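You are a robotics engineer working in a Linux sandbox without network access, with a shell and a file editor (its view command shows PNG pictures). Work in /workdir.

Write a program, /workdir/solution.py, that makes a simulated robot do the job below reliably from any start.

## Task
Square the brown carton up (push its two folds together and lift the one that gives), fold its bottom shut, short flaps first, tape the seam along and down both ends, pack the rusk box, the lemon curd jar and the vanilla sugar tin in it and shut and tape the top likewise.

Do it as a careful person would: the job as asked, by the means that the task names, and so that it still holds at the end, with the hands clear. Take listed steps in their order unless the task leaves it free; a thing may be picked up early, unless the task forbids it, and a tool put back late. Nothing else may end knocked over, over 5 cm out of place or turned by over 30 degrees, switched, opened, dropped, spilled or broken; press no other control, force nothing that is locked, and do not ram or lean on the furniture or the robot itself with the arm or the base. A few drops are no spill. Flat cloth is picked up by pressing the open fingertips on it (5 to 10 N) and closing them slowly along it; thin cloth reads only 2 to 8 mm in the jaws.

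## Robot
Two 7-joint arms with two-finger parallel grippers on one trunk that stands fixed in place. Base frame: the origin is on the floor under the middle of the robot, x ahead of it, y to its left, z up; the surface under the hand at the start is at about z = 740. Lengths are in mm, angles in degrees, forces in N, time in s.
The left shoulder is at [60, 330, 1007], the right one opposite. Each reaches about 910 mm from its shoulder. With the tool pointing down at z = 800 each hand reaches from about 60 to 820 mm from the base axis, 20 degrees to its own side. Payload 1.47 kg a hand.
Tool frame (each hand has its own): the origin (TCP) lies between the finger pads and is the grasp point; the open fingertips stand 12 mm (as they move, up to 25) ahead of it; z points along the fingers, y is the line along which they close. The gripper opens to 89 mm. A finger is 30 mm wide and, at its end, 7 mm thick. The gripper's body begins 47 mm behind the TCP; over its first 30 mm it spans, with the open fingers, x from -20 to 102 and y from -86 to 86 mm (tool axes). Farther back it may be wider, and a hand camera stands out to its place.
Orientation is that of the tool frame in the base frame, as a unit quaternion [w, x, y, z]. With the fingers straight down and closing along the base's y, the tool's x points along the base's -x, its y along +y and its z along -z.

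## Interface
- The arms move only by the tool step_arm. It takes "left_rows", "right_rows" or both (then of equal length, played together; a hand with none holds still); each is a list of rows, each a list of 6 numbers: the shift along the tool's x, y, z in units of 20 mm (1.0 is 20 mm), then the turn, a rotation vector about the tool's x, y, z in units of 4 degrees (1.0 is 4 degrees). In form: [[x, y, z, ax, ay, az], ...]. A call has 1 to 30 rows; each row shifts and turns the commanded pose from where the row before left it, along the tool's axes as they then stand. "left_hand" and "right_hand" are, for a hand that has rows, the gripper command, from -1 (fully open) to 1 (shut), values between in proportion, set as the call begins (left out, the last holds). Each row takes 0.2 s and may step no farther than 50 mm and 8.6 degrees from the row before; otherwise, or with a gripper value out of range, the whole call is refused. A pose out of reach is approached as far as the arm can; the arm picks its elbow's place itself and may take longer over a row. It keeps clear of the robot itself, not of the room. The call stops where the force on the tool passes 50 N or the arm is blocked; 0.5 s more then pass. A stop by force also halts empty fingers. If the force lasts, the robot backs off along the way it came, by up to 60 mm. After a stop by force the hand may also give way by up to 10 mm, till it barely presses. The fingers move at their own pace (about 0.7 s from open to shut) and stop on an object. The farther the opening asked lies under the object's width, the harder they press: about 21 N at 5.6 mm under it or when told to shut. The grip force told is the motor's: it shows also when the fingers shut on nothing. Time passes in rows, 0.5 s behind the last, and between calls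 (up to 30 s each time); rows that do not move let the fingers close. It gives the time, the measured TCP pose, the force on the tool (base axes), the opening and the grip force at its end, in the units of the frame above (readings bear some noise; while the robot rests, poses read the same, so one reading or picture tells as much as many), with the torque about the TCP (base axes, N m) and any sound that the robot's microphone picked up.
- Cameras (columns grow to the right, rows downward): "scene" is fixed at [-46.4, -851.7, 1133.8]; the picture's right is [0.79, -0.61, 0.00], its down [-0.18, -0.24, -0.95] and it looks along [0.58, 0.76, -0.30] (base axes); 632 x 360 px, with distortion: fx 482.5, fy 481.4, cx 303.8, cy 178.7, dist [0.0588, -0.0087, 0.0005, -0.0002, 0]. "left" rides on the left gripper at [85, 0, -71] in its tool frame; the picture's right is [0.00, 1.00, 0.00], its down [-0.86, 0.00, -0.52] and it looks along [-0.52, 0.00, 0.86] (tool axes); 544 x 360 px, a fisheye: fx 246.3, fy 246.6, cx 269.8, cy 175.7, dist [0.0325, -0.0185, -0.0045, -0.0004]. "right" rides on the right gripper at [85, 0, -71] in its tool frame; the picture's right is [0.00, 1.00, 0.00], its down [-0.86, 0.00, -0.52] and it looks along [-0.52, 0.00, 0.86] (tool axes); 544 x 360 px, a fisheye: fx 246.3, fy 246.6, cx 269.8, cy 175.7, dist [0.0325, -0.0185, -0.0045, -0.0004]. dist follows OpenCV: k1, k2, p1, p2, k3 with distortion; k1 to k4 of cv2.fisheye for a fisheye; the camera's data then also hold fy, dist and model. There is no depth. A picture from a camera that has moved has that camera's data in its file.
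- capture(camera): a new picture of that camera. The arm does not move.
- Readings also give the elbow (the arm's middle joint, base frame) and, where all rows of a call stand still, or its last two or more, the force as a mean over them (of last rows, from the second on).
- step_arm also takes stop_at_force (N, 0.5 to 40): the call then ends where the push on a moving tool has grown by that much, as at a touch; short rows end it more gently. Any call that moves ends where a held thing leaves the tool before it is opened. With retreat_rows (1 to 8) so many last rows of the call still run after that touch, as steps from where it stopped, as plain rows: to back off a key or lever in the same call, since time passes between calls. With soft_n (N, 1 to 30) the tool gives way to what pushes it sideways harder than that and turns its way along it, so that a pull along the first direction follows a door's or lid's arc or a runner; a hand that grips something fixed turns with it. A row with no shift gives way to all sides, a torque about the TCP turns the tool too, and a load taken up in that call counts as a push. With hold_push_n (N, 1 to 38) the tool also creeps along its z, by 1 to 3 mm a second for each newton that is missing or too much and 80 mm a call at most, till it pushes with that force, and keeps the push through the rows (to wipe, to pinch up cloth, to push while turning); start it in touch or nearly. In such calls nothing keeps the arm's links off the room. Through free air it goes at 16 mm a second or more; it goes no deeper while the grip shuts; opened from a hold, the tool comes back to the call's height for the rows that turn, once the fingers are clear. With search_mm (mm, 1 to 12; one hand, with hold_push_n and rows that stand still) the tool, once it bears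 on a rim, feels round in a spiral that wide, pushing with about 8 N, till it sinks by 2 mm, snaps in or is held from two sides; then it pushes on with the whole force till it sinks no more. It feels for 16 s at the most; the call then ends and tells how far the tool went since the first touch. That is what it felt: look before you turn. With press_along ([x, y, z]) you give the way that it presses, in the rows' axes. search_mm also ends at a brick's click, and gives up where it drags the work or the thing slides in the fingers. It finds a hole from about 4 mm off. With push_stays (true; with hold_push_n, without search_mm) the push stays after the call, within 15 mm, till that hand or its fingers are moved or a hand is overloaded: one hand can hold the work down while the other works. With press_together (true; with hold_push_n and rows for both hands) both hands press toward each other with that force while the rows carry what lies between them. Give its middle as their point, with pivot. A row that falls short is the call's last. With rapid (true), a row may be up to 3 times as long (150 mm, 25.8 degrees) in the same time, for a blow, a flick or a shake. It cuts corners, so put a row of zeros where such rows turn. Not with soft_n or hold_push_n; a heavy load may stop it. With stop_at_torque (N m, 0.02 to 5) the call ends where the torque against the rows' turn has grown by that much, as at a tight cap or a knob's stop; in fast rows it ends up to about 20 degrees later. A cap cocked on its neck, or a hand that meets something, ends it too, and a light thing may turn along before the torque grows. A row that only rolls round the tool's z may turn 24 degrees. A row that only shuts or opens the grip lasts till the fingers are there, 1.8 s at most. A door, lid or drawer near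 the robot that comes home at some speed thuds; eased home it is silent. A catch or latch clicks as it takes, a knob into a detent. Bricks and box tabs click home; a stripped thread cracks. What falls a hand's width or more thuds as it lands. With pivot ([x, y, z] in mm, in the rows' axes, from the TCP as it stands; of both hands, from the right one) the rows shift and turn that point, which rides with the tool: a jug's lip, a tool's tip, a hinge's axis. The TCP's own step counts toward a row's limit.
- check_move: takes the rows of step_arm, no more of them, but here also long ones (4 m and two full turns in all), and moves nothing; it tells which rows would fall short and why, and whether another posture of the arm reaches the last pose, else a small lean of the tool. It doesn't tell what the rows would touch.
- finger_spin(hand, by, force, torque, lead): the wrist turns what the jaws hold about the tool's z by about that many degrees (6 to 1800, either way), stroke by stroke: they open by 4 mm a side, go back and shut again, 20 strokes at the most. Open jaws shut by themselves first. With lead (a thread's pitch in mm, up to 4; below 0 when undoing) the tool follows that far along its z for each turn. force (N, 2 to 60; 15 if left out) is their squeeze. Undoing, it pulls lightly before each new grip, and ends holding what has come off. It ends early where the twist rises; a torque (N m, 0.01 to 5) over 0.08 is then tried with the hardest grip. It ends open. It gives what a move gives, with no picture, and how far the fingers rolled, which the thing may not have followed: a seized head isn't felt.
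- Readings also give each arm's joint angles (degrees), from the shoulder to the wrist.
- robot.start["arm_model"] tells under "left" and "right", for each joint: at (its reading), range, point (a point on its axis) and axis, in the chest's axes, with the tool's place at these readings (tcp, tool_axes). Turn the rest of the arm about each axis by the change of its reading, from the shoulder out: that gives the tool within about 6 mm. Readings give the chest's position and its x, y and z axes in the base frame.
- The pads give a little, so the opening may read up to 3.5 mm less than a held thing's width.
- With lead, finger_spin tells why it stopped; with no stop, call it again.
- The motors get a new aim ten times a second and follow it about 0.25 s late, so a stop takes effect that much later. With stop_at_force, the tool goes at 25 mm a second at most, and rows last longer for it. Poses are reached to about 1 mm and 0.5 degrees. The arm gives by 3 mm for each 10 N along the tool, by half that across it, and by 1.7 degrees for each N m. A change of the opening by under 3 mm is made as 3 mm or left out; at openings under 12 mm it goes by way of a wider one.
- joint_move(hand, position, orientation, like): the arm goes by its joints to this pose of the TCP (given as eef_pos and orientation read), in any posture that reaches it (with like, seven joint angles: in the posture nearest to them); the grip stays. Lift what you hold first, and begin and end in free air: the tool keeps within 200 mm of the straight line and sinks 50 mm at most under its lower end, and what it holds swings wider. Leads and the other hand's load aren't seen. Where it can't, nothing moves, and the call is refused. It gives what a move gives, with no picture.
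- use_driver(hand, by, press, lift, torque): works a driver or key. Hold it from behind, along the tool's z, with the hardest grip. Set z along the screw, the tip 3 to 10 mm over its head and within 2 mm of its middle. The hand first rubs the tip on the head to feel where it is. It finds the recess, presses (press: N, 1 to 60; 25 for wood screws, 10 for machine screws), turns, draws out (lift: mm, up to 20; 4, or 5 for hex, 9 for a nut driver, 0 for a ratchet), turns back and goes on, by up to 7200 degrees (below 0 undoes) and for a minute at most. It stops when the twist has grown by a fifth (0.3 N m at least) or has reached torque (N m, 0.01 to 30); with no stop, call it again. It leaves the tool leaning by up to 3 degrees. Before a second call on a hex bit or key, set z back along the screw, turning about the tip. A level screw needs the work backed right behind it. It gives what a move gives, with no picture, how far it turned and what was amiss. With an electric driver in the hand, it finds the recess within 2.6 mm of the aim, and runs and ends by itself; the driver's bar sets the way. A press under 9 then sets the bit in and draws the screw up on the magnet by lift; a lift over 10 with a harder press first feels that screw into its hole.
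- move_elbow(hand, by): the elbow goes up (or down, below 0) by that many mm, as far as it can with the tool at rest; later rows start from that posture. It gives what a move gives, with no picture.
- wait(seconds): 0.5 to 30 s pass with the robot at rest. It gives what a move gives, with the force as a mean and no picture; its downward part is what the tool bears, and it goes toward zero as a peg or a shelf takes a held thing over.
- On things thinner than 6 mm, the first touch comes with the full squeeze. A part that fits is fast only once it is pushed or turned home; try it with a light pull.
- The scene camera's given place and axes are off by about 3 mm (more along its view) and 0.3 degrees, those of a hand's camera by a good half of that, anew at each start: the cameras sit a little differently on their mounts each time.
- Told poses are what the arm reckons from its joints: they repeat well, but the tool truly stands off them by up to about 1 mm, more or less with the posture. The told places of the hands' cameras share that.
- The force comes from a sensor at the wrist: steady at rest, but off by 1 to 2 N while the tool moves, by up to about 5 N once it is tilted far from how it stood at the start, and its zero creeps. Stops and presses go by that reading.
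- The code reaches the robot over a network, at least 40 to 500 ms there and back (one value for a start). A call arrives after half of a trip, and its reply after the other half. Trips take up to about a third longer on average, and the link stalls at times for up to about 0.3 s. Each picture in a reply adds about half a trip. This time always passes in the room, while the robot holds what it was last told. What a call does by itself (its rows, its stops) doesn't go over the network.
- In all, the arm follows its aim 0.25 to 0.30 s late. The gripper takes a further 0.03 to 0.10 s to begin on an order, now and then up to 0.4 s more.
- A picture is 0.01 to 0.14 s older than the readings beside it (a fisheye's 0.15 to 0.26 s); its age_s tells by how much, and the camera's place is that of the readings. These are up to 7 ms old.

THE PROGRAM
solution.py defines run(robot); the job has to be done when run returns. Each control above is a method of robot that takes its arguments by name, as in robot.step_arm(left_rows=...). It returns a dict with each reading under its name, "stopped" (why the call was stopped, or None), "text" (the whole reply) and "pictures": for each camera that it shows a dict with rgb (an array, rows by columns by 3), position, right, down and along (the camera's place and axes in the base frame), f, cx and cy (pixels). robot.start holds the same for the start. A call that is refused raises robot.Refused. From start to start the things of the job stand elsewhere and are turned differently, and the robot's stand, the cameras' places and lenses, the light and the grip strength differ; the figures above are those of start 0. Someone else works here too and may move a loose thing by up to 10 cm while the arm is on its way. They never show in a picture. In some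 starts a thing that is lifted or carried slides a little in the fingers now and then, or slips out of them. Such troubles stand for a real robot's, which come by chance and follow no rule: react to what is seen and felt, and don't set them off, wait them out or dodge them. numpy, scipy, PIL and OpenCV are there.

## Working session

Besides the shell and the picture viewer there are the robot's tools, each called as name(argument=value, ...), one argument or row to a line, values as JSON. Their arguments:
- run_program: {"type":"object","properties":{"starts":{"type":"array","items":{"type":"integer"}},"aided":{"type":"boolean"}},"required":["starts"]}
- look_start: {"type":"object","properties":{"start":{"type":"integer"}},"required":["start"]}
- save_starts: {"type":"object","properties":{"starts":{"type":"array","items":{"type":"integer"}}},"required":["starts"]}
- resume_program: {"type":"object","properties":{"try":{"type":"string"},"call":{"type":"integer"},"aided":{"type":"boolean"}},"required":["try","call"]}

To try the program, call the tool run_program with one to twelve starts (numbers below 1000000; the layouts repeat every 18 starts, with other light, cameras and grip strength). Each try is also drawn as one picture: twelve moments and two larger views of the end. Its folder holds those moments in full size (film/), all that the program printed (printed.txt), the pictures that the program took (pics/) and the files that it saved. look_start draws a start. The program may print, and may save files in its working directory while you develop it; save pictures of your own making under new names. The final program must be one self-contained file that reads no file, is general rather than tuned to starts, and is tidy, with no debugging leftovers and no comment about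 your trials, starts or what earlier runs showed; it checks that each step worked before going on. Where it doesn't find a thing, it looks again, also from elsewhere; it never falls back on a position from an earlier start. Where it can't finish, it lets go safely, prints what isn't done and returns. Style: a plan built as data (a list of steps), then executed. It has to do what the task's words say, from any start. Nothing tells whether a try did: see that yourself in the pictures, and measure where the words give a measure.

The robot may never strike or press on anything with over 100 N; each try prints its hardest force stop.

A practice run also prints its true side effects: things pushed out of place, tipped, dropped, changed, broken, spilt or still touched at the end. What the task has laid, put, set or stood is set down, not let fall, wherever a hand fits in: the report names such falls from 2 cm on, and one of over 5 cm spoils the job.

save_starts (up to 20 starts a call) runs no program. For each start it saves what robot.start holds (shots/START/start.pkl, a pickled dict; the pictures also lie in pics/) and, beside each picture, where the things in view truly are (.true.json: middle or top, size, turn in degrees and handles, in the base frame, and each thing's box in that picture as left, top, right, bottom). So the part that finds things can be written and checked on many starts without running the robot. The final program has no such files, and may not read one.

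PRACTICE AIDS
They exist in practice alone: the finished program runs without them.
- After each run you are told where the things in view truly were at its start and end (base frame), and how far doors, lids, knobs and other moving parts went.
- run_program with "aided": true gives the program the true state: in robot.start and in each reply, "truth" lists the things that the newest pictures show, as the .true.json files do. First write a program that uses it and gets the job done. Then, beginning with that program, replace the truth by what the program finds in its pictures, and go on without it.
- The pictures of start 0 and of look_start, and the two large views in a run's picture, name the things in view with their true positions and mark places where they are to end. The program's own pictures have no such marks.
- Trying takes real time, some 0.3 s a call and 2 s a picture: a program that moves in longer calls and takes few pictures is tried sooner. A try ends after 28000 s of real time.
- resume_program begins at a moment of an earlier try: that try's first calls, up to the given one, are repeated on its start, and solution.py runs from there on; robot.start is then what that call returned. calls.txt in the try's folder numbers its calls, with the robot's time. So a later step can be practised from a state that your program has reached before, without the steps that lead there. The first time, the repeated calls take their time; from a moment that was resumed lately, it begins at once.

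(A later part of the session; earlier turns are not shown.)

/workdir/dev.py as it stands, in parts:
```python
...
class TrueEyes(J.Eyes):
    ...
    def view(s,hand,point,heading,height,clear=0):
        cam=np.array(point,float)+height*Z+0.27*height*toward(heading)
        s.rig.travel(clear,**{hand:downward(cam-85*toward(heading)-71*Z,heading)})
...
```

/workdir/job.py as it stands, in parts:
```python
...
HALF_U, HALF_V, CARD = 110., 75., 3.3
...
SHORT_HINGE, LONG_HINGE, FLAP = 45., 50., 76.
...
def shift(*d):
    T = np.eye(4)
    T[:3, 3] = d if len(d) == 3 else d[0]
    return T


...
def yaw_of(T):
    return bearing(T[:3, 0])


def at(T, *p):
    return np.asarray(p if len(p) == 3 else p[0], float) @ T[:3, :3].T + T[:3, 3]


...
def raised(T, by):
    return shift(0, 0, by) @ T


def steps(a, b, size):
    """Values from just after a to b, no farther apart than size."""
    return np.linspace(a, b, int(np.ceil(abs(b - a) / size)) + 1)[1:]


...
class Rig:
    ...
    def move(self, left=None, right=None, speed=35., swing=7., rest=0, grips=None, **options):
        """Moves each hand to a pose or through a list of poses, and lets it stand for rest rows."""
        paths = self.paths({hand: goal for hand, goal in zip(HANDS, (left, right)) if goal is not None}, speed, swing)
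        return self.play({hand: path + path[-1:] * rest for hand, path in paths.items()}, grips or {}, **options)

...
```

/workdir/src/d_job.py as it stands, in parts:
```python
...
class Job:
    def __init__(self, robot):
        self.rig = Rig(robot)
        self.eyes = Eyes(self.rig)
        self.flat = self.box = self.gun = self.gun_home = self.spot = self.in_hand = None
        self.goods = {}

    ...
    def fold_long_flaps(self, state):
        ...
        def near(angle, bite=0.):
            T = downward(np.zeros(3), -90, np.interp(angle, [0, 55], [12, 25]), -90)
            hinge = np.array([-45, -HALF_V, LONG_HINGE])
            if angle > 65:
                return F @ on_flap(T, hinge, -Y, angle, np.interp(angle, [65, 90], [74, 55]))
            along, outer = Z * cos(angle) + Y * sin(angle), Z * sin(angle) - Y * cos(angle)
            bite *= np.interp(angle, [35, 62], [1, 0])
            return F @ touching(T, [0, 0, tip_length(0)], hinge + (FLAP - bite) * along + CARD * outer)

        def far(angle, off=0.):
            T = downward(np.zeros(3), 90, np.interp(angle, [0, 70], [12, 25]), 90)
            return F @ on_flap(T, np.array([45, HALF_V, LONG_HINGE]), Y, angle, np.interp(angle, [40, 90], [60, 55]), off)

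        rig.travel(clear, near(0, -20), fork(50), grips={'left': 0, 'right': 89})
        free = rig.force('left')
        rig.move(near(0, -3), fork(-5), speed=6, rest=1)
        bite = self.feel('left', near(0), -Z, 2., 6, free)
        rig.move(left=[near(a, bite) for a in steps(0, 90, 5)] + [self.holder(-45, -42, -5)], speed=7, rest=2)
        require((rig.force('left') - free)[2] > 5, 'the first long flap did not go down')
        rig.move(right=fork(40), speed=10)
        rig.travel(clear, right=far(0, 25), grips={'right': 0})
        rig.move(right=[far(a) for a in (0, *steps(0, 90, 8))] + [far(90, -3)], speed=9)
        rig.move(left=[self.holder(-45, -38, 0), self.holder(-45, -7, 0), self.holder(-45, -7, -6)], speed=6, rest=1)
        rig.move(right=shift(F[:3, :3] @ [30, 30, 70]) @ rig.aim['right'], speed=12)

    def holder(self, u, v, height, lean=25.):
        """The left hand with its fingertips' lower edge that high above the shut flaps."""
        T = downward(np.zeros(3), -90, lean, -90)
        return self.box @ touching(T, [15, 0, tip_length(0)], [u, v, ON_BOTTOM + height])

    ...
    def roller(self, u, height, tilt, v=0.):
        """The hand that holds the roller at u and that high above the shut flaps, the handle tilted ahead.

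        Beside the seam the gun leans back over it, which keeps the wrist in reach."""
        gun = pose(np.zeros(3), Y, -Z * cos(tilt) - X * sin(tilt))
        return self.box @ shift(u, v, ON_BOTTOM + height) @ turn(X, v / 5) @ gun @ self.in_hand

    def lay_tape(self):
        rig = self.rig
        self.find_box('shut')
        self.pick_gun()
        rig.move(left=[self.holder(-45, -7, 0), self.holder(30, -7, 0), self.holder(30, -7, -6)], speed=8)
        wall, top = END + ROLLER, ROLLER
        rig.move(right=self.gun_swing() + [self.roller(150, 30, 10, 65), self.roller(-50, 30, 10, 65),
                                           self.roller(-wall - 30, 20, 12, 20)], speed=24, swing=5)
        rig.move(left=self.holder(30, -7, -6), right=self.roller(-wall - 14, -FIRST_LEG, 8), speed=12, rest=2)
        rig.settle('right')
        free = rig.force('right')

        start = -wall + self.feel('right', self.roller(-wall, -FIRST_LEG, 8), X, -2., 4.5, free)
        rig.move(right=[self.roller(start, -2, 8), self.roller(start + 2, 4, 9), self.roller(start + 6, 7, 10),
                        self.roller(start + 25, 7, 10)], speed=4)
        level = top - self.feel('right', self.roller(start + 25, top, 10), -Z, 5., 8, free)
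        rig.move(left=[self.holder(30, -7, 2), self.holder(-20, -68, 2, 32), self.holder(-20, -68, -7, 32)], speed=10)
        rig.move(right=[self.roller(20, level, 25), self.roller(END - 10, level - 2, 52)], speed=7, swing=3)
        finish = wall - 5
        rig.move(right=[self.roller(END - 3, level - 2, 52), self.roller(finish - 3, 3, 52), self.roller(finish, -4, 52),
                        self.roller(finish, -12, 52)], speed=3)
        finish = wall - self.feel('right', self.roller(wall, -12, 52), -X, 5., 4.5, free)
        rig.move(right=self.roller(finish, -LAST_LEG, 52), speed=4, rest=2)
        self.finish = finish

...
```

```bash
cd /workdir; cat dev.py dry.py solution.py; cat src/c_eyes.py; cat build.sh
```

```text
"""dev wrapper: builds job.py from src/, truth-driven eyes, logging, resume at step boundaries"""
import sys,os,pickle,json,time,importlib.util
sys.path.insert(0,'/workdir')
import numpy as np
import job as J
from job import *
np.set_printoptions(precision=1,suppress=True,linewidth=200)
def tdict(t):
    if isinstance(t,dict): t=t.get('things',t)
    return {x['name'].replace('brown carton ',''):x for x in (t or [])}
def brief(T):
    c=T.get('brown carton')
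    return (f"{c['centre']} {c['yaw']} {c['tilt']} " if c else '')+' '.join(f"{''.join(w[0] for w in k.split()) if 'bottom' not in k else k[0]+'Bf'}={x['now']:.0f}" for k,x in sorted(T.items()) if 'now' in x)
class Counter:
    def __init__(s,robot): s.r=robot;s.n=0;s.start=robot.start;s.Refused=robot.Refused;s.last=None;s.moved=0;s.shots=[];s.tag=''
    def __getattr__(s,k):
        f=getattr(s.r,k)
        def g(**a):
            r=f(**a);s.n+=1;s.last=r
            if k=='capture':
                s.shots.append(dict(n=s.n,tag=s.tag,cam=a['camera'],pic=r['pictures'][a['camera']],truth=r.get('truth')))
                pickle.dump(s.shots[-1],open(f'shot_{s.n:03d}.pkl','wb'))
            elif k!='check_move':
                s.moved=s.n
                hs=[h for h in HANDS if h+'_rows' in a or a.get('hand')==h]
                print(f"  #{s.n} t{r['clock']:.0f} {k[:4]}{len(a.get(hs[0]+'_rows',[])) if hs else ''}",*[f"{h[0]}:{np.array(r[h+'_eef_pos']).round().astype(int)} F{np.array(r[h+'_force'])} w{r[h+'_width']:.0f} q{np.array(r[h+'_joint angles']).round().astype(int)}".replace('  ',' ').replace('  ',' ') for h in hs],(r['stopped'] or '')[:90],*[l for l in r['text'].split('\n') if 'sound' in l.lower()])
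            return r
        return g
def GUNVIEW(rig): return 0
class TrueEyes(J.Eyes):
    def __init__(s,rig): s.rig=rig
    def T(s,cams=('right',),need=None):
        out={}
        for c in cams:
            s.rig.picture(c);out.update(tdict(s.rig.robot.last.get('truth')))
            if need and need in out: break
        return out
    def view(s,hand,point,heading,height,clear=0):
        cam=np.array(point,float)+height*Z+0.27*height*toward(heading)
        s.rig.travel(clear,**{hand:downward(cam-85*toward(heading)-71*Z,heading)})
    def boxview(s,prior,state):
        top=FACE if state in('tube','taped on side') else ON_BOTTOM+(20 if state=='shut' else 0) if state in('shut','taped bottom up') else ON_FLAPS-15
        s.view('right',at(prior,15,8,top),yaw_of(prior)+90,230,prior[2,3]+top+70)
    def flat_carton(s,prior=None):
        if prior is None: c=tdict(s.rig.robot.start['truth'])['brown carton']
        else:
            s.rig.robot.tag='flat';s.view('right',at(prior,75,0,0),0,330,900);c=s.T()['brown carton']
        return frame(*c['centre'][:2],TABLE,c['yaw'])
    def gun(s,prior=None):
        if prior is None:
            c=tdict(s.rig.robot.start['truth']).get('red tape gun')
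            if c is None: s.view('right',[450,-550,TABLE],0,350,1000);c=s.T()['red tape gun']
        else:
            s.rig.robot.tag='gun';s.view('right',at(prior,-175,45,0),yaw_of(prior),200,GUNVIEW(s.rig));c=s.T()['red tape gun']
        return frame(*c['centre'][:2],GUN_LEVEL,c['yaw'])@shift(141.5,-50.5,0)
    def good(s,name,prior=None,hand=None):
        if prior is None: c=tdict(s.rig.robot.start['truth'])[name]
        else:
            s.rig.robot.tag='good '+name;c=s.T((hand,))[name]
        return frame(*c['centre'][:2],TABLE+10,c['yaw'])
    def box(s,prior,state):
        s.rig.robot.tag='box '+state
        s.boxview(prior,state)
        T=s.T(('right','scene','left'),'brown carton');print('   TRUE',state,brief(T))
        c=T['brown carton'];yaw=yaw_of(prior)+wrap(c['yaw']-yaw_of(prior),180)
        F=frame(*c['centre'][:2],prior[2,3],yaw)
        if 45<c['tilt']<135: F=min((F@shift(0,d,0) for d in (76.6,-76.6)),key=lambda A:gap(A,prior)[0])
        print('   off prior',at(inv(prior),F[:3,3]),round(yaw-yaw_of(prior),1));return F
import clear
def watch(job):
    rig=job.rig;play=rig.play
    def logged(paths,grips,**o):
        w={h:grips.get(h,rig.width(h)) for h in HANDS};n=len(next(iter(paths.values())));d=[];g=[];low=[]
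        for k in [*range(0,n,2),n-1]:
            T={h:paths[h][k] if h in paths else rig.aim[h] for h in HANDS}
            d.append(clear.hands(T['left'],w['left'],T['right'],w['right']))
            if job.in_hand is not None:
                G=at(T['right']@inv(job.in_hand),clear.GUN)
                g.append(clear.tree(int(w['left']/5)*5).query(at(inv(T['left']),G))[0].min())
        if min(d)<25 or (g and min(g)<25): print(f'   ! hands {min(d):.0f} at row {2*np.argmin(d)}/{n}',f'gun-left {min(g):.0f} at {2*np.argmin(g)}' if g else '')
        return play(paths,grips,**o)
    rig.play=logged
def session(robot,plan,resume=None,eyes=TrueEyes):
    """plan: list of (method name,args...) or callables; resume=(run, step index)"""
    R=Counter(robot);job=J.Job(R)
    if eyes: job.eyes=eyes(job.rig)
    first=0;saved={};watch(job)
    if resume:
        saved=pickle.load(open(f'/workdir/runs/{resume[0]}/states.pkl','rb'));first=resume[1]
        saved={k:v for k,v in saved.items() if k<=first}
        n,aim,state=pickle.loads(saved[first]);R.n=R.moved=n;job.rig.aim=aim;job.__dict__.update(state)
    for i,st in enumerate(plan):
        if i<first: continue
        saved[i]=pickle.dumps((R.moved,job.rig.aim,{k:v for k,v in job.__dict__.items() if k not in('rig','eyes')}))
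        pickle.dump(saved,open('states.pkl','wb'))
        print(f'== step {i} (resume call {R.moved})',st if not callable(st) else st.__name__)
        try:
            st(job) if callable(st) else getattr(job,st[0])(*st[1:])
        except Trouble as e:
            print('TROUBLE',e)
            R.tag='trouble'
            for c in('scene','left','right'): job.rig.picture(c);print('   TRUE',brief(tdict(R.last.get('truth'))))
            return
    saved[len(plan)]=pickle.dumps((R.moved,job.rig.aim,{k:v for k,v in job.__dict__.items() if k not in('rig','eyes')}))
    pickle.dump(saved,open('states.pkl','wb'));print(f'== end {len(plan)} (resume call {R.moved})')
def peek(job,cams=('scene',)):
    job.rig.robot.tag='peek'
    for c in cams: job.rig.picture(c);print('   TRUE',brief(tdict(job.rig.robot.last.get('truth'))))
"""kinematic dry run of the plan on the 18 layouts: clearances and reach (dev only)"""
import sys,pickle,traceback
sys.path.insert(0,'/workdir')
import numpy as np,job as J,clear,lay,kin,dev
from job import *
def boxdist(P,T,half):
    Q=abs(at(inv(T),P))-half
    return (np.linalg.norm(np.maximum(Q,0),axis=1)+np.minimum(Q.max(1),0)).min()
class Fake:
    class Refused(Exception): pass
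    def __init__(s,n):
        s.start=pickle.load(open(f'/workdir/shots/{n}/start.pkl','rb'));s.T=lay.things(n);s.tag=''
        c=s.T['brown carton']['centre']
        s.T.setdefault('red tape gun',dict(centre=[460,c[1]-380,770],yaw=5))
        s.T.setdefault('carton leaflet',dict(centre=[c[0]+300,c[1]+200,873],yaw=-90))
class DryEyes(dev.TrueEyes):
    def flat_carton(s,prior=None):
        if prior is None: c=s.rig.robot.T['brown carton'];return frame(*c['centre'][:2],TABLE,c['yaw'])
        s.view('right',at(prior,75,0,0),0,330,900);return prior
    def gun(s,prior=None):
        if prior is None:
            s.view('right',[450,-550,TABLE],0,350,1000);c=s.rig.robot.T['red tape gun'];return frame(*c['centre'][:2],GUN_LEVEL,c['yaw'])@shift(141.5,-50.5,0)
        s.view('right',at(prior,-175,45,0),yaw_of(prior),200,0);return prior
    def good(s,name,prior=None,hand=None):
        c=s.rig.robot.T[name];return frame(*c['centre'][:2],BOARD,c['yaw'])
    def box(s,prior,state):
        s.boxview(prior,state);return prior
def twist(h,T,q):
    axis=np.cross(-Z,T[:3,2]);tilt=axis/(np.linalg.norm(axis)+1e-9)*np.arccos(np.clip(-T[2,2],-1,1))
    t=-SIDE[h]*(bearing(Rotation.from_rotvec(-tilt).apply(T[:3,0]))-bearing(at(T,0,0,-200)-SHOULDER[h]))
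    q=q.copy();q[6]+=wrap(t-q[6]);return q
def dry(n,plan,eyes=DryEyes,only=None):
    R=Fake(n);job=J.Job(R);rig=job.rig;job.eyes=eyes(rig);rig.reading=dict(R.start)
    arms={h:kin.Arm(R.start,h) for h in HANDS};q={h:arms[h].q0.copy() for h in HANDS};W={h:89 for h in HANDS}
    rig.tool=lambda h:rig.aim[h];rig.joints=lambda h:q[h];rig.width=lambda h:W[h];rig.force=lambda h:np.zeros(3);rig.torque=lambda h:np.zeros(3)
    J.require=lambda c,m:None
    job.feel=lambda hand,place,d,o,w,f:(rig.move(**{hand:shift(o*(job.box[:3,:3]@d))@place}),o)[1]
    worst={};st=dict(step='',rows=0,travel=False);tr=rig.travel
    def travel(*a,**k):
        st['travel']=True
        try: return tr(*a,**k)
        finally: st['travel']=False
    rig.travel=travel
    def note(kind,val,limit):
        if val<limit:
            f=[x for x in traceback.extract_stack() if x.filename.endswith('job.py') and x.name not in('move','travel','play','grip')]
            key=(st['step'],kind,f[-1].name+':'+str(f[-1].lineno) if f else '');worst[key]=min(worst.get(key,1e9),val)
    L=R.T['carton leaflet'];LT=frame(*L['centre'][:2],740,L['yaw'])@shift(0,-96,0)@turn(X,-27)@shift(0,0,148)
    def play(paths,grips,**o):
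        cnt=len(next(iter(paths.values())));st['rows']+=cnt+3*(1+cnt//30);W.update(grips)
        for k in [*range(1,cnt,2),cnt-1]:
            T={h:paths[h][k] if h in paths else rig.aim[h] for h in HANDS}
            note('hands',clear.hands(T['left'],W['left'],T['right'],W['right']),12)
            for h in paths:
                P=at(T[h],clear.outline(int(W[h]/5)*5))
                if h=='right' and job.in_hand is not None:
                    G=at(T['right']@inv(job.in_hand),clear.GUN);P=np.vstack([P,G])
                    note('gun-left',clear.tree(int(W['left']/5)*5).query(at(inv(T['left']),G))[0].min(),12)
                q[h]=twist(h,T[h],q[h]);R_=np.linalg.norm(at(T[h],0,0,-270)-SHOULDER[h])
                note(h+' reach',700-R_,0);note(h+' near',R_-275,0)
                note(h+' j7',158-abs(q[h][6]),0)
                note(h+' table',P[:,2].min()-740,-9 if 'tape' in st['step'] or 'gun' in st['step'] else -.5);note(h+' leaflet',boxdist(P,LT,[210,3,150]),20)
                for name,G in job.goods.items():
                    if name not in st['step'] and (G[2,3]==BOARD or 'pack' in st['step']): note(h+' '+name,boxdist(P,G@shift(0,0,21),np.array(GOODS[name])/2*[.9,.9,1]),6)
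                if job.gun is not None and job.in_hand is None and 'gun' not in st['step'] and 'tape' not in st['step']:
                    note(h+' gun',clear.tree(int(W[h]/5)*5).query(at(inv(T[h])@job.gun,clear.GUN))[0].min(),15)
                if (st['travel'] or job.in_hand is not None and h=='right' and cnt>55) and job.box is not None and k<cnt-4 and k>3:
                    z=job.box[2,3]-740;half=[END,ON_FLAPS,FACE] if abs(z-FACE)<1 else [END,FACE,ON_BOTTOM if st.get('shut') else ON_FLAPS]
                    note(h+' box',boxdist(P,job.box,half),8)
        for h in paths: rig.aim[h]=paths[h][-1]
        return False
    rig.play=play
    for i,s in enumerate(plan):
        if callable(s): continue
        st['step']=f'{i} '+' '.join(map(str,s));st['shut']=s[0] in('lay_tape','leave_tape','put_gun_down','lay_on_side','return_gun','withdraw','cut')
        try: getattr(job,s[0])(*s[1:])
        except Trouble as e: print(n,st['step'],'TROUBLE',e,[x.lineno for x in traceback.extract_tb(e.__traceback__)],[rig.aim[h][:3,3].round() for h in HANDS],[q[h].round() for h in HANDS]);break
    return worst,st['rows']*.2,job
if __name__=='__main__':
    import solution
    allw={}
    for n in [int(a) for a in sys.argv[1:]] or range(18):
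        w,t,job=dry(n,solution.PLAN);print(n,job.spot.round(),f'{t:.0f}s',end=' | ',flush=True)
        for k,v in w.items(): allw.setdefault(k,[]).append((round(v),n))
    print()
    for k,v in sorted(allw.items(),key=lambda x:int(x[0][0].split()[0]))[:45]: print(*k,sep=' | ',end=' ');print(len(v),sorted(v)[:4])
import sys; sys.path.insert(0,'/workdir')
from dev import *
TAPE=[('lay_tape',),peek,('cut',45),peek,('cut',38),peek,('cut',33),peek,('leave_tape',),peek,('put_gun_down',)]
PLAN=[('survey',),('park_gun',),('slide_flat',),('square_up',),('stand_on_top_flaps',),('fold_short_flaps','bottom up',145),('fold_long_flaps','bottom short'),*TAPE,
 ('lay_on_side',),('stand_on_bottom',),('bend_long_flaps','open',0,-97,-40),*[('pack',n) for n in GOODS],('bend_long_flaps','splayed',-47,35,-5),
 ('fold_short_flaps','open',122),('fold_long_flaps','top short'),*TAPE,('return_gun',),('withdraw','left','right')]
def run(robot): session(robot,PLAN[:18],('035_start0',4))
# ---------------------------------------------------------------- seeing
class Eyes:
    def __init__(self, rig):
        self.rig = rig


#!/bin/sh
cd /workdir && cat src/[a-z]_*.py > job.py && python -c "import job"
```

```bash
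cd /workdir; cat clear.py; sed -i 's/turn(X, v \/ 5)/turn(X, v \/ 8)/; s/self.roller(150, 30, 10, 65), self.roller(-50, 30, 10, 65)/self.roller(150, 30, 10, 72), self.roller(-50, 30, 10, 72)/' src/d_job.py; ./build.sh; time python dry.py 0 4 6 15 16
```

```text
"""gripper outline and clearances (dev only)"""
import itertools,functools
import numpy as np
from scipy.spatial import cKDTree
from job import at,tip_length,inv
def box(x,y,z,s=9):
    g=[np.linspace(a,b,max(2,int(abs(b-a)/s)+2)) for a,b in (x,y,z)]
    P=np.array(list(itertools.product(*g)))
    return P[np.any([(P[:,i]==g[i][0])|(P[:,i]==g[i][-1]) for i in range(3)],0)]
@functools.lru_cache(None)
def outline(w):
    tl=tip_length(w);K=np.interp(w,[0,45,89],[52,72,87]);kz=np.interp(w,[0,45,89],[-42,-50,-68]);P=[]
    for s in (1,-1):
        P+=[box((-15,15),(s*w/2,s*(w/2+6.5)),(tl-39,tl),6),box((-8,8),(s*w/2,s*(w/2+12.5)),(tl-39,tl-7.6)),box((-10,10),(s*30,s*K),(kz-15,kz+8))]
    P+=[box((-22,32),(-50,50),(-123,-45),12),box((-58,-32),(-16,16),(-123,-76)),box((74,105),(-14,14),(-100,-62))]
    a=np.radians(np.arange(0,360,20));P+=[np.c_[48*np.cos(a),48*np.sin(a),0*a+z] for z in range(-130,-300,-15)]
    return np.vstack(P)
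@functools.lru_cache(None)
def tree(w): return cKDTree(outline(w))
def hands(L,wl,R,wr):
    return tree(int(wl/5)*5).query(at(inv(L)@R,outline(int(wr/5)*5)))[0].min()
a=np.radians(np.arange(0,360,15))
GUN=np.vstack([np.c_[-106+54.5*np.cos(a),58.5+54.5*np.sin(a),0*a+z] for z in(-29,0,26)]+[box((-295,-163),(22,44),(-14,14)),box((-60,12),(-12,28),(-29,26))])
def lowest(T,w): return at(T,outline(int(w/5)*5))[:,2].min()
0 21 pack rusk box TROUBLE the hands are in each other's way [76, 704, 41, 303] [array([ 400.,  360., 1030.]), array([ 408., -185., 1063.])] [array([ 27.,  -5.,   3., 110.,   0.,  75.,  -5.]), array([ 63., -28., -47., 120., -21.,  81.,  30.])]
0 [ 425. -172.] 383s | 4 [ 428. -170.] 652s | 6 [ 425. -170.] 654s | 15 [ 425. -198.] 651s | 16 [ 425. -278.] 638s | 
0 survey | right j7 | survey:346 3 [(-15, 15), (-12, 0), (-5, 4)]
0 survey | left j7 | withdraw:358 1 [(-12, 6)]
2 slide_flat | right reach | slide_flat:440 1 [(-3, 16)]
4 stand_on_top_flaps | left near | roll:533 1 [(-11, 6)]
4 stand_on_top_flaps | left near | roll:534 1 [(-3, 6)]
19 stand_on_bottom | left near | roll:533 3 [(-21, 4), (-21, 6), (-20, 0)]
19 stand_on_bottom | left near | roll:534 3 [(-4, 4), (-4, 6), (-2, 0)]
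19 stand_on_bottom | left rusk box | roll:548 2 [(-5, 4), (-1, 16)]
23 pack vanilla sugar tin | left leaflet | pack:710 1 [(17, 6)]
23 pack vanilla sugar tin | left leaflet | pack:711 1 [(1, 6)]
23 pack vanilla sugar tin | left leaflet | pack:712 1 [(7, 6)]
38 return_gun | right reach | drag_gun:386 1 [(-1, 16)]
real	0m22.589s
user	0m22.700s
sys	0m0.068s
```

resume_program(
  try="035_start0",
  call=36,
  aided=true,
)

```text
start 0: the program ran to its end; ended at 247 s after 58 calls; force stops 0; side effects: carton back bottom is still touched; carton front bottom is still touched; tape gun is still touched; picture: runs/037_start0/film.png
truly, at the start (base frame, mm): brown carton middle [399.0, -190.0, 742.0], turned -68.0 degrees; rusk box middle [342.0, 223.0, 770.0], turned 23.0 degrees; brown carton inside top [357.0, -207.0, 818.0], turned -68.0 degrees; lemon curd jar middle [363.0, 135.0, 772.0], turned 20.0 degrees; vanilla sugar tin middle [412.0, 57.0, 770.0], turned 20.0 degrees; brown carton back wall middle [455.0, -328.0, 751.0], turned to 178.0 degrees (shut 90.0, open 0.0); gift board middle [372.0, 138.0, 745.0], turned 20.0 degrees; brown carton back top flap middle [538.0, -295.0, 751.0], turned to 0.0 degrees (shut 90.0, open 0.0); brown carton back bottom flap middle [373.0, -362.0, 751.0], turned to 0.0 degrees (shut 90.0, open 0.0); brown carton right top flap middle [547.0, -329.0, 744.0], turned to -0.0 degrees (shut 90.0, open 0.0); brown carton right bottom flap middle [390.0, -393.0, 744.0], turned to -0.0 degrees (shut 90.0, open 0.0); carton leaflet middle [698.0, 23.0, 873.0], turned -90.0 degrees; brown carton left wall middle [385.0, -157.0, 748.0], turned to 2.0 degrees (shut 90.0, open 0.0); brown carton front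 top flap middle [481.0, -156.0, 742.0], turned to 0.0 degrees (shut 90.0, open 0.0); brown carton front bottom flap middle [316.0, -223.0, 742.0], turned to 0.0 degrees (shut 90.0, open 0.0); brown carton left top flap middle [464.0, -125.0, 748.0], turned to 0.0 degrees (shut 90.0, open 0.0)
truly, at the end (base frame, mm): brown carton middle [321.0, -230.0, 866.0], turned -108.0 degrees; rusk box middle [342.0, 223.0, 770.0], turned 23.0 degrees; brown carton inside top [394.0, -255.0, 911.0], turned -108.0 degrees; lemon curd jar middle [363.0, 135.0, 772.0], turned 20.0 degrees; vanilla sugar tin middle [412.0, 57.0, 770.0], turned 20.0 degrees; brown carton left bottom flap middle [419.0, -182.0, 913.0], turned to 90.0 degrees (shut 90.0, open 0.0); brown carton back bottom flap middle [432.0, -261.0, 919.0], turned to 87.6 degrees (shut 90.0, open 0.0); brown carton front bottom flap middle [357.0, -242.0, 917.0], turned to 90.3 degrees (shut 90.0, open 0.0); red tape gun middle [454.0, -56.0, 1008.0], turned 68.0 degrees; brown carton left wall middle [430.0, -146.0, 866.0], turned to 92.1 degrees (shut 90.0, open 0.0); brown carton back wall middle [468.0, -273.0, 866.0], turned to 87.9 degrees (shut 90.0, open 0.0); brown carton right bottom flap middle [370.0, -321.0, 913.0], turned to 90.0 degrees (shut 90.0, open 0.0); brown carton right wall middle [360.0, -358.0, 866.0], turned to 92.1 degrees (shut 90.0, open 0.0); brown carton left top flap middle [430.0, -146.0, 782.0], turned to 0.0 degrees (shut 90.0, open 0.0); brown carton front top flap middle [321.0, -230.0, 778.0], turned to -0.2 degrees (shut 90.0, open 0.0); brown carton back top flap middle [468.0, -273.0, 778.0], turned to 1.4 degrees (shut 90.0, open 0.0)
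truly, parts that move: brown carton back wall turns from 90 (shut) to 0 (open) degrees: 178 at the start, 45 to 178 on the way, 87.9 at the end; brown carton back top flap turns from 90 (shut) to 0 (open) degrees: 0 at the start, -0.1 to 5 on the way, 1.4 at the end; brown carton back bottom flap turns from 90 (shut) to 0 (open) degrees: 0 at the start, -3.7 to 87.7 on the way, 87.6 at the end; brown carton right top flap turns from 90 (shut) to 0 (open) degrees: -0 at the start, -0 to -0 on the way, 0 at the end; brown carton right bottom flap turns from 90 (shut) to 0 (open) degrees: -0 at the start, -0 to 135.8 on the way, 90 at the end; brown carton left wall turns from 90 (shut) to 0 (open) degrees: 2 at the start, 2 to 135 on the way, 92.1 at the end; brown carton front top flap turns from 90 (shut) to 0 (open) degrees: 0 at the start, -0.4 to 5.5 on the way, -0.2 at the end; brown carton front bottom flap turns from 90 (shut) to 0 (open) degrees: 0 at the start, 0 to 90.3 on the way, 90.3 at the end
 
   TRUE shut [343.0, -157.0, 866.0] -107.0 90 bBf=88 btf=5 bw=88 fBf=90 ftf=-0 lBf=90 ltf=0 lw=92 rBf=90 rtf=0 rw=92
   off prior [ 6.  -8.8  0. ] -9.0
   ! hands 12 at row 0/14 
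  #70 t205 step14 r:[ 639 -563 900] F[-0.3 0. -0.3] w0 q[ 3 38 -35 81 22 67 -40] 
  #72 t209 step10 r:[ 647 -572 784] F[-0.6 1. -0.2] w44 q[ -18 35 -7 109 108 25 -128] 
  #73 t212 step12 r:[ 646 -574 768] F[-0.4 1. 2.1] w44 q[ -18 38 -7 108 109 26 -129] stopped in row 11 (right hand): the force on the tool changed by as much as was asked; the
  #74 t213 step1 r:[ 647 -574 768] F[-2.1 2. 4.2] w22 q[ -18 38 -7 108 109 26 -129] 
  #75 t215 step5 r:[ 647 -574 803] F[-0.9 0.5 -4.2] w22 q[ -18 33 -8 110 104 25 -124] 
  #76 t218 step13 l:[ 406 -207 948] F[ 0.4 2.6 10.3] w0 q[ 55 22 8 98 -30 45 -116] 
   ! hands 48 at row 34/43 gun-left 12 at 30
  #77 t225 step30 r:[ 414 -315 1143] F[-0.4 0.1 -4.7] w22 q[ 6 4 -15 84 16 124 8] 
  #78 t228 step13 r:[ 466 -42 1136] F[-0.1 1.1 -5.1] w22 q[ 19 27 -2 59 36 120 40] 
  #79 t230 step9 l:[ 406 -207 948] F[0.1 2.3 9.9] w0 q[ 55 22 8 98 -30 45 -116] r:[ 456 -41 1056] F[-0.1 1.2 -4.8] w22 q[ 24 25 -6 74 34 112 35] 
  #80 t232 step6 r:[ 454 -52 1059] F[-0.2 1.1 -5. ] w22 q[ 23 25 -6 75 33 113 35] 
  #81 t234 step3 r:[ 454 -55 1059] F[-0.4 1.6 -4.6] w22 q[ 23 24 -6 75 33 113 35] 
  #82 t235 step3 r:[ 453 -57 1059] F[-0.4 1.1 -4.9] w22 q[ 23 24 -6 76 33 113 34] 
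  #83 t236 step3 r:[ 452 -60 1059] F[-0.1 1.5 -4.6] w22 q[ 23 24 -6 76 33 113 34] 
  #84 t237 step3 r:[ 451 -62 1059] F[ 0.2 1. -4.6] w22 q[ 23 23 -6 77 33 113 34] 
  #85 t239 step3 r:[ 450 -65 1058] F[ 0. 1.2 -4.6] w22 q[ 23 23 -6 77 32 113 34] 
  #86 t240 step3 r:[ 450 -67 1059] F[-0.3 1.4 -4.7] w22 q[ 22 23 -6 78 32 113 33] 
  #87 t241 step3 r:[ 449 -70 1059] F[-0.2 1.5 -4.8] w22 q[ 22 22 -6 78 32 113 33] 
  #88 t243 step3 r:[ 448 -72 1059] F[-0.3 1.8 -4.9] w22 q[ 22 22 -6 79 32 113 33] 
  #89 t244 step3 r:[ 447 -74 1059] F[-0.1 1.3 -4.9] w22 q[ 22 22 -7 79 32 113 33] 
  #90 t245 step3 r:[ 447 -77 1060] F[ 0.1 1.4 -4.4] w22 q[ 22 21 -7 79 32 113 32] 
  #91 t246 step3 r:[ 446 -80 1059] F[ 0.2 1.4 -4.8] w22 q[ 22 21 -7 80 32 113 32] 
TROUBLE the right hand does not find the carton
   TRUE [321.0, -230.0, 866.0] -108.0 90 bBf=88 btf=1 bw=88 fBf=90 ftf=-0 lBf=90 ltf=0 lw=92 rBf=90 rw=92
   TRUE [321.0, -230.0, 866.0] -108.0 90 bBf=88 btf=1 bw=88 fBf=90 ftf=-0 lBf=90 ltf=0 lw=92 rBf=90 rw=92
   TRUE [321.0, -230.0, 866.0] -108.0 90 bBf=88 btf=1 bw=88 fBf=90 ftf=-0 lBf=90 ltf=0 lw=92 rBf=90 rw=92
```

```bash
cd /workdir; cut -c1-210 runs/037_start0/printed.txt | head -50
```

```text
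== step 4 (resume call 36) ('stand_on_top_flaps',)
  #37 t111 step1 l:[444 56 971] F[-0.8 0.1 -0.8] w59 q[ 20 -6 9 126 21 52 108] 
  #38 t115 step14 r:[ 434 -218 1056] F[0.4 0.1 0.1] w59 q[ 14 -17 2 120 1 77 15] 
   TRUE tube [448.0, -207.0, 742.0] -88.0 0 bBf=0 btf=0 bw=97 lBf=0 ltf=0 lw=83 rBf=0 rtf=-0 rw=83
   off prior [ 4.  -1.1  0. ] 1.0
  #40 t119 step16 l:[439 -17 857] F[-0.4 -0.2 -2.5] w45 q[ 32 8 5 145 153 43 -46] r:[ 455 -398 857] F[-1.2 2.7 -0.8] w45 q[ 0 24 -43 132 72 93 -26] 
  #41 t121 step5 l:[440 -49 859] F[-0.5 0. -2.7] w45 q[ 34 11 7 140 157 40 -48] r:[ 453 -366 856] F[-1.7 2. -0.5] w45 q[ 4 20 -42 136 74 88 -26] 
  #42 t123 step10 l:[442 -67 858] F[-2.1 7.4 -0.1] w46 q[ 35 13 7 138 160 39 -49] r:[ 453 -349 857] F[-0.7 -5. -1.1] w46 q[ 6 17 -42 139 75 86 -25] 
  #43 t130 step30 l:[483 -37 885] F[ 0.8 7.3 -0.8] w46 q[ 17 32 5 101 59 75 91] r:[ 447 -318 881] F[-2.3 -4.8 -1. ] w45 q[ 10 31 -40 114 55 107 67] 
  #44 t131 step3 l:[484 -37 878] F[ 0.8 7.3 -0.7] w45 q[16 34 5 99 58 77 93] r:[ 446 -317 876] F[-1.6 -4.7 -1.6] w45 q[ 10 33 -40 113 55 108 69] 
  #45 t133 step4 l:[484 -36 869] F[0.6 7.5 2.2] w46 q[16 35 5 99 59 76 92] r:[ 446 -317 866] F[-1. -5.3 1.3] w46 q[ 9 34 -39 113 56 108 68] 
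  #46 t135 step6 l:[487 13 869] F[ 0. 0.2 -0.4] w45 q[ 12 33 3 102 56 80 89] r:[ 439 -366 866] F[-1.1 2.4 -1. ] w45 q[ 4 38 -41 108 52 113 64] 
== step 5 (resume call 46) ('fold_short_flaps', 'bottom up', 145)
  #47 t136 step3 l:[495 80 921] F[0. 0.4 0. ] w45 q[ 7 27 0 102 52 89 90] 
  #48 t142 step24 r:[ 407 -184 1136] F[ 0. -0.2 0.4] w45 q[ 37 -19 -12 108 -4 90 33] 
   TRUE bottom up [349.0, -163.0, 866.0] -98.0 90 bBf=0 btf=0 bw=89 fBf=0 lBf=0 ltf=0 lw=91 rBf=0 rw=91
   off prior [2.1 0.1 0. ] -1.0
  #50 t146 step17 l:[445 -29 987] F[-0.4 0. 0.2] w0 q[ 27 5 12 111 14 58 114] r:[ 403 -322 987] F[-0.5 0.1 0.1] w0 q[ 14 -28 -19 140 7 66 92] 
  #51 t152 step30 l:[ 435 -103 911] F[ 0.3 -1.9 3.7] w0 q[ 36 20 12 103 2 53 128] r:[ 415 -244 908] F[0.4 3. 1.5] w0 q[ 18 -18 -7 146 6 50 104] 
  #52 t156 step12 l:[436 -95 971] F[-0.4 -0.1 -0.3] w0 q[ 32 12 14 104 11 55 121] r:[ 415 -251 971] F[-0.3 0.5 -0.1] w0 q[ 19 -24 -13 141 10 59 100] 
  #53 t157 step5 l:[ 442 -50 1052] F[-0.7 0.2 -0.5] w0 q[ 28 5 12 100 13 68 118] r:[ 408 -296 1051] F[-0.3 0.2 -0.7] w0 q[ 16 -28 -16 131 8 75 98] 
== step 6 (resume call 53) ('fold_long_flaps', 'bottom short')
  #54 t159 step4 l:[ 462 85 1052] F[-0.3 0.2 -0.2] w0 q[ 20 -6 5 111 16 71 102] 
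  #55 t162 step14 r:[ 408 -185 1136] F[ 0.1 -0.1 0.2] w0 q[ 37 -18 -11 107 -4 91 34] 
   TRUE bottom short [350.0, -164.0, 866.0] -98.0 90 bBf=0 bw=92 fBf=0 ftf=2 lBf=78 ltf=0 lw=88 rBf=76 rw=88
   off prior [0.9 1.1 0. ] 0.0
  #57 t170 step30 l:[ 378 -8 1041] F[-0.5 0.3 -0.5] w0 q[ 42 -10 6 118 -2 63 -72] r:[ 448 -241 1062] F[-0.2 0.3 0. ] w88 q[ 35 -9 -22 110 0 88 22] 
  #58 t173 step13 l:[ 349 -118 1036] F[-0.2 0.3 -0.5] w0 q[ 50 5 11 102 -12 66 -123] r:[ 462 -179 976] F[0.2 0.2 0.3] w88 q[ 37 1 -19 113 5 77 24] 
  #59 t176 step11 l:[ 350 -118 1019] F[-0.5 0.2 -0.5] w0 q[ 50 5 11 104 -12 64 -122] r:[ 461 -180 922] F[0. 0.8 2.8] w89 q[ 36 3 -18 120 6 68 23] 
  #60 t178 step4 l:[ 351 -118 1017] F[-0.6 1. 3.7] w0 q[ 50 5 11 105 -12 63 -122] 
  #61 t179 step3 l:[ 351 -118 1017] F[-0.2 0.6 4.7] w0 q[ 50 5 11 105 -12 63 -122] 
   ! hands 15 at row 12/23 
  #62 t184 step23 l:[ 398 -125 949] F[ 3.6 -0.7 6.2] w0 q[ 54 9 5 115 -30 43 -109] 
   ! hands 19 at row 2/5 
  #63 t186 step5 r:[ 461 -180 966] F[ 0.2 0.4 -0.3] w88 q[ 36 1 -18 115 5 75 24] 
  #64 t189 step9 r:[ 541 -236 1001] F[-0.3 0.1 -0.5] w0 q[ 31 14 -25 94 9 85 13] 
  #65 t194 step21 r:[ 451 -222 951] F[-1.3 1.5 11.8] w0 q[ 32 8 -23 109 10 87 14] 
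  #66 t197 step10 l:[ 427 -131 948] F[-4.9 1.3 6. ] w0 q[ 52 13 4 110 -28 43 -113] 
  #67 t199 step7 r:[ 476 -257 1014] F[-0.1 0.7 -0.4] w0 q[ 28 11 -25 96 9 99 11] 
== step 7 (resume call 67) ('lay_tape',)
   ! hands 13 at row 6/8 
  #68 t202 step8 r:[ 410 -188 1097] F[-0.3 0.2 -0.4] w0 q[ 40 -20 -14 115 -5 84 35] 
   TRUE shut [343.0, -157.0, 866.0] -107.0 90 bBf=88 btf=5 bw=88 fBf=90 ftf=-0 lBf=90 ltf=0 lw=92 rBf=90 rtf=0 rw=92
   off prior [ 6.  -8.8  0. ] -9.0
   ! hands 12 at row 0/14 
  #70 t205 step14 r:[ 639 -563 900] F[-0.3 0. -0.3] w0 q[ 3 38 -35 81 22 67 -40] 
  #72 t209 step10 r:[ 647 -572 784] F[-0.6 1. -0.2] w44 q[ -18 35 -7 109 108 25 -128] 
  #73 t212 step12 r:[ 646 -574 768] F[-0.4 1. 2.1] w44 q[ -18 38 -7 108 109 26 -129] stopped in row 11 (right hand): the force on the tool changed by as much as was asked; the
  #74 t213 step1 r:[ 647 -574 768] F[-2.1 2. 4.2] w22 q[ -18 38 -7 108 109 26 -129] 
  #75 t215 step5 r:[ 647 -574 803] F[-0.9 0.5 -4.2] w22 q[ -18 33 -8 110 104 25 -124] 
```

View /workdir/runs/037_start0/film.png

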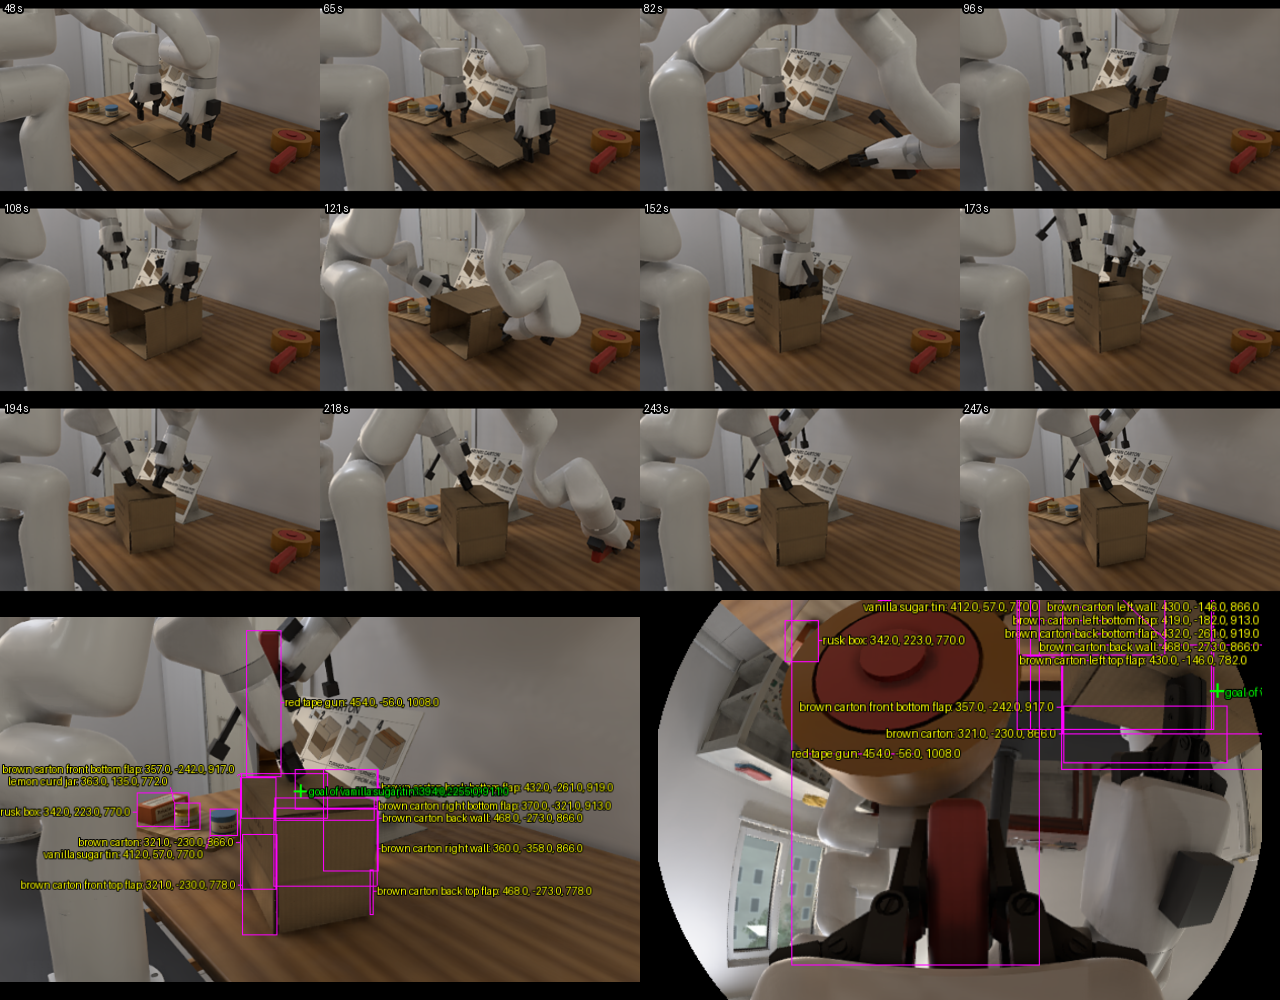

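```bash
cd /workdir; python - <<'E'
import re
p='src/d_job.py';s=open(p).read()
s=s.replace("np.interp(angle, [65, 90], [74, 55]))","np.interp(angle, [65, 73], [74, 47]))")
s=s.replace("np.array([45, HALF_V, LONG_HINGE]), Y, angle","np.array([88, HALF_V, LONG_HINGE]), Y, angle")
s=s.replace("""        rig.move(left=[near(a, bite) for a in steps(0, 90, 5)] + [self.holder(-45, -42, -5)], speed=7, rest=2)
""","""        rig.move(left=[near(a, bite) for a in (*steps(0, 65, 5), *steps(65, 73, 2), *steps(73, 90, 5))]
                 + [self.holder(-45, -42, -7)], speed=7, rest=2)
""")
s=s.replace("""        rig.move(right=[far(a) for a in (0, *steps(0, 90, 8))] + [far(90, -3)], speed=9)
        rig.move(left=[self.holder(-45, -38, 0), self.holder(-45, -7, 0), self.holder(-45, -7, -6)], speed=6, rest=1)
        rig.move(right=shift(F[:3, :3] @ [30, 30, 70]) @ rig.aim['right'], speed=12)
""","""        rig.move(right=[far(a) for a in (0, *steps(0, 90, 8))] + [far(90, -8)], speed=9)
        self.hold = self.holder(18, -7, -8, 30)
        rig.move(left=[self.holder(-45, -42, -2), self.holder(18, -7, 0, 30), self.hold], speed=6, rest=1)
        rig.move(right=shift(F[:3, :3] @ [30, 30, 70]) @ rig.aim['right'], speed=12)
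""")
s=s.replace("""        rig.move(left=[self.holder(-45, -7, 0), self.holder(30, -7, 0), self.holder(30, -7, -6)], speed=8)
""","")
s=s.replace("rig.move(left=self.holder(30, -7, -6), right=","rig.move(left=self.hold, right=")
s=s.replace("rig.move(left=[self.holder(30, -7, 2), self.holder(-20, -68, 2, 32), self.holder(-20, -68, -7, 32)], speed=10)","rig.move(left=[raised(self.hold, 18), self.holder(-20, -68, 8, 32), self.holder(-20, -68, -7, 32)], speed=10)")
s=s.replace("self.spot = self.in_hand = None","self.spot = self.in_hand = self.hold = None")
open(p,'w').write(s)
E
./build.sh; python dry.py 4 6 | cut -c1-150; grep -n "resume call" runs/037_start0/printed.txt
```

```text
4 [ 428. -170.] 650s | 6 [ 425. -170.] 652s | 
0 survey | right j7 | survey:346 1 [(-5, 4)]
0 survey | left j7 | withdraw:358 1 [(-12, 6)]
4 stand_on_top_flaps | left near | roll:533 1 [(-11, 6)]
4 stand_on_top_flaps | left near | roll:534 1 [(-3, 6)]
7 lay_tape | hands | find_box:366 2 [(1, 4), (1, 6)]
7 lay_tape | hands | pick_gun:407 2 [(1, 6), (7, 4)]
19 stand_on_bottom | left near | roll:533 2 [(-21, 4), (-21, 6)]
19 stand_on_bottom | left near | roll:534 2 [(-4, 4), (-4, 6)]
19 stand_on_bottom | left rusk box | roll:548 1 [(-5, 4)]
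23 pack vanilla sugar tin | left leaflet | pack:711 1 [(17, 6)]
23 pack vanilla sugar tin | left leaflet | pack:712 1 [(1, 6)]
23 pack vanilla sugar tin | left leaflet | pack:713 1 [(7, 6)]
27 lay_tape | hands | find_box:366 2 [(1, 4), (1, 6)]
27 lay_tape | hands | pick_gun:407 2 [(1, 6), (7, 4)]
1:== step 4 (resume call 36) ('stand_on_top_flaps',)
13:== step 5 (resume call 46) ('fold_short_flaps', 'bottom up', 145)
22:== step 6 (resume call 53) ('fold_long_flaps', 'bottom short')
40:== step 7 (resume call 67) ('lay_tape',)
```

```bash
cd /workdir; python - <<'E'
p='dev.py';s=open(p).read()
s=s.replace("s.view('right',at(prior,15,8,top),yaw_of(prior)+90,230,prior[2,3]+top+70)","s.view('right',at(prior,*((90,35) if state=='shut' else (15,8)),top),yaw_of(prior)+90,230,prior[2,3]+top+70)")
open(p,'w').write(s)
E
python dry.py 4 6 | cut -c1-150 | grep -v survey; sed -i "s/('035_start0',4)/('037_start0',6)/" solution.py
```

```text
4 [ 428. -170.] 650s | 6 [ 425. -170.] 652s | 
4 stand_on_top_flaps | left near | roll:533 1 [(-11, 6)]
4 stand_on_top_flaps | left near | roll:534 1 [(-3, 6)]
19 stand_on_bottom | left near | roll:533 2 [(-21, 4), (-21, 6)]
19 stand_on_bottom | left near | roll:534 2 [(-4, 4), (-4, 6)]
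19 stand_on_bottom | left rusk box | roll:548 1 [(-5, 4)]
23 pack vanilla sugar tin | left leaflet | pack:711 1 [(17, 6)]
23 pack vanilla sugar tin | left leaflet | pack:712 1 [(1, 6)]
23 pack vanilla sugar tin | left leaflet | pack:713 1 [(7, 6)]
```

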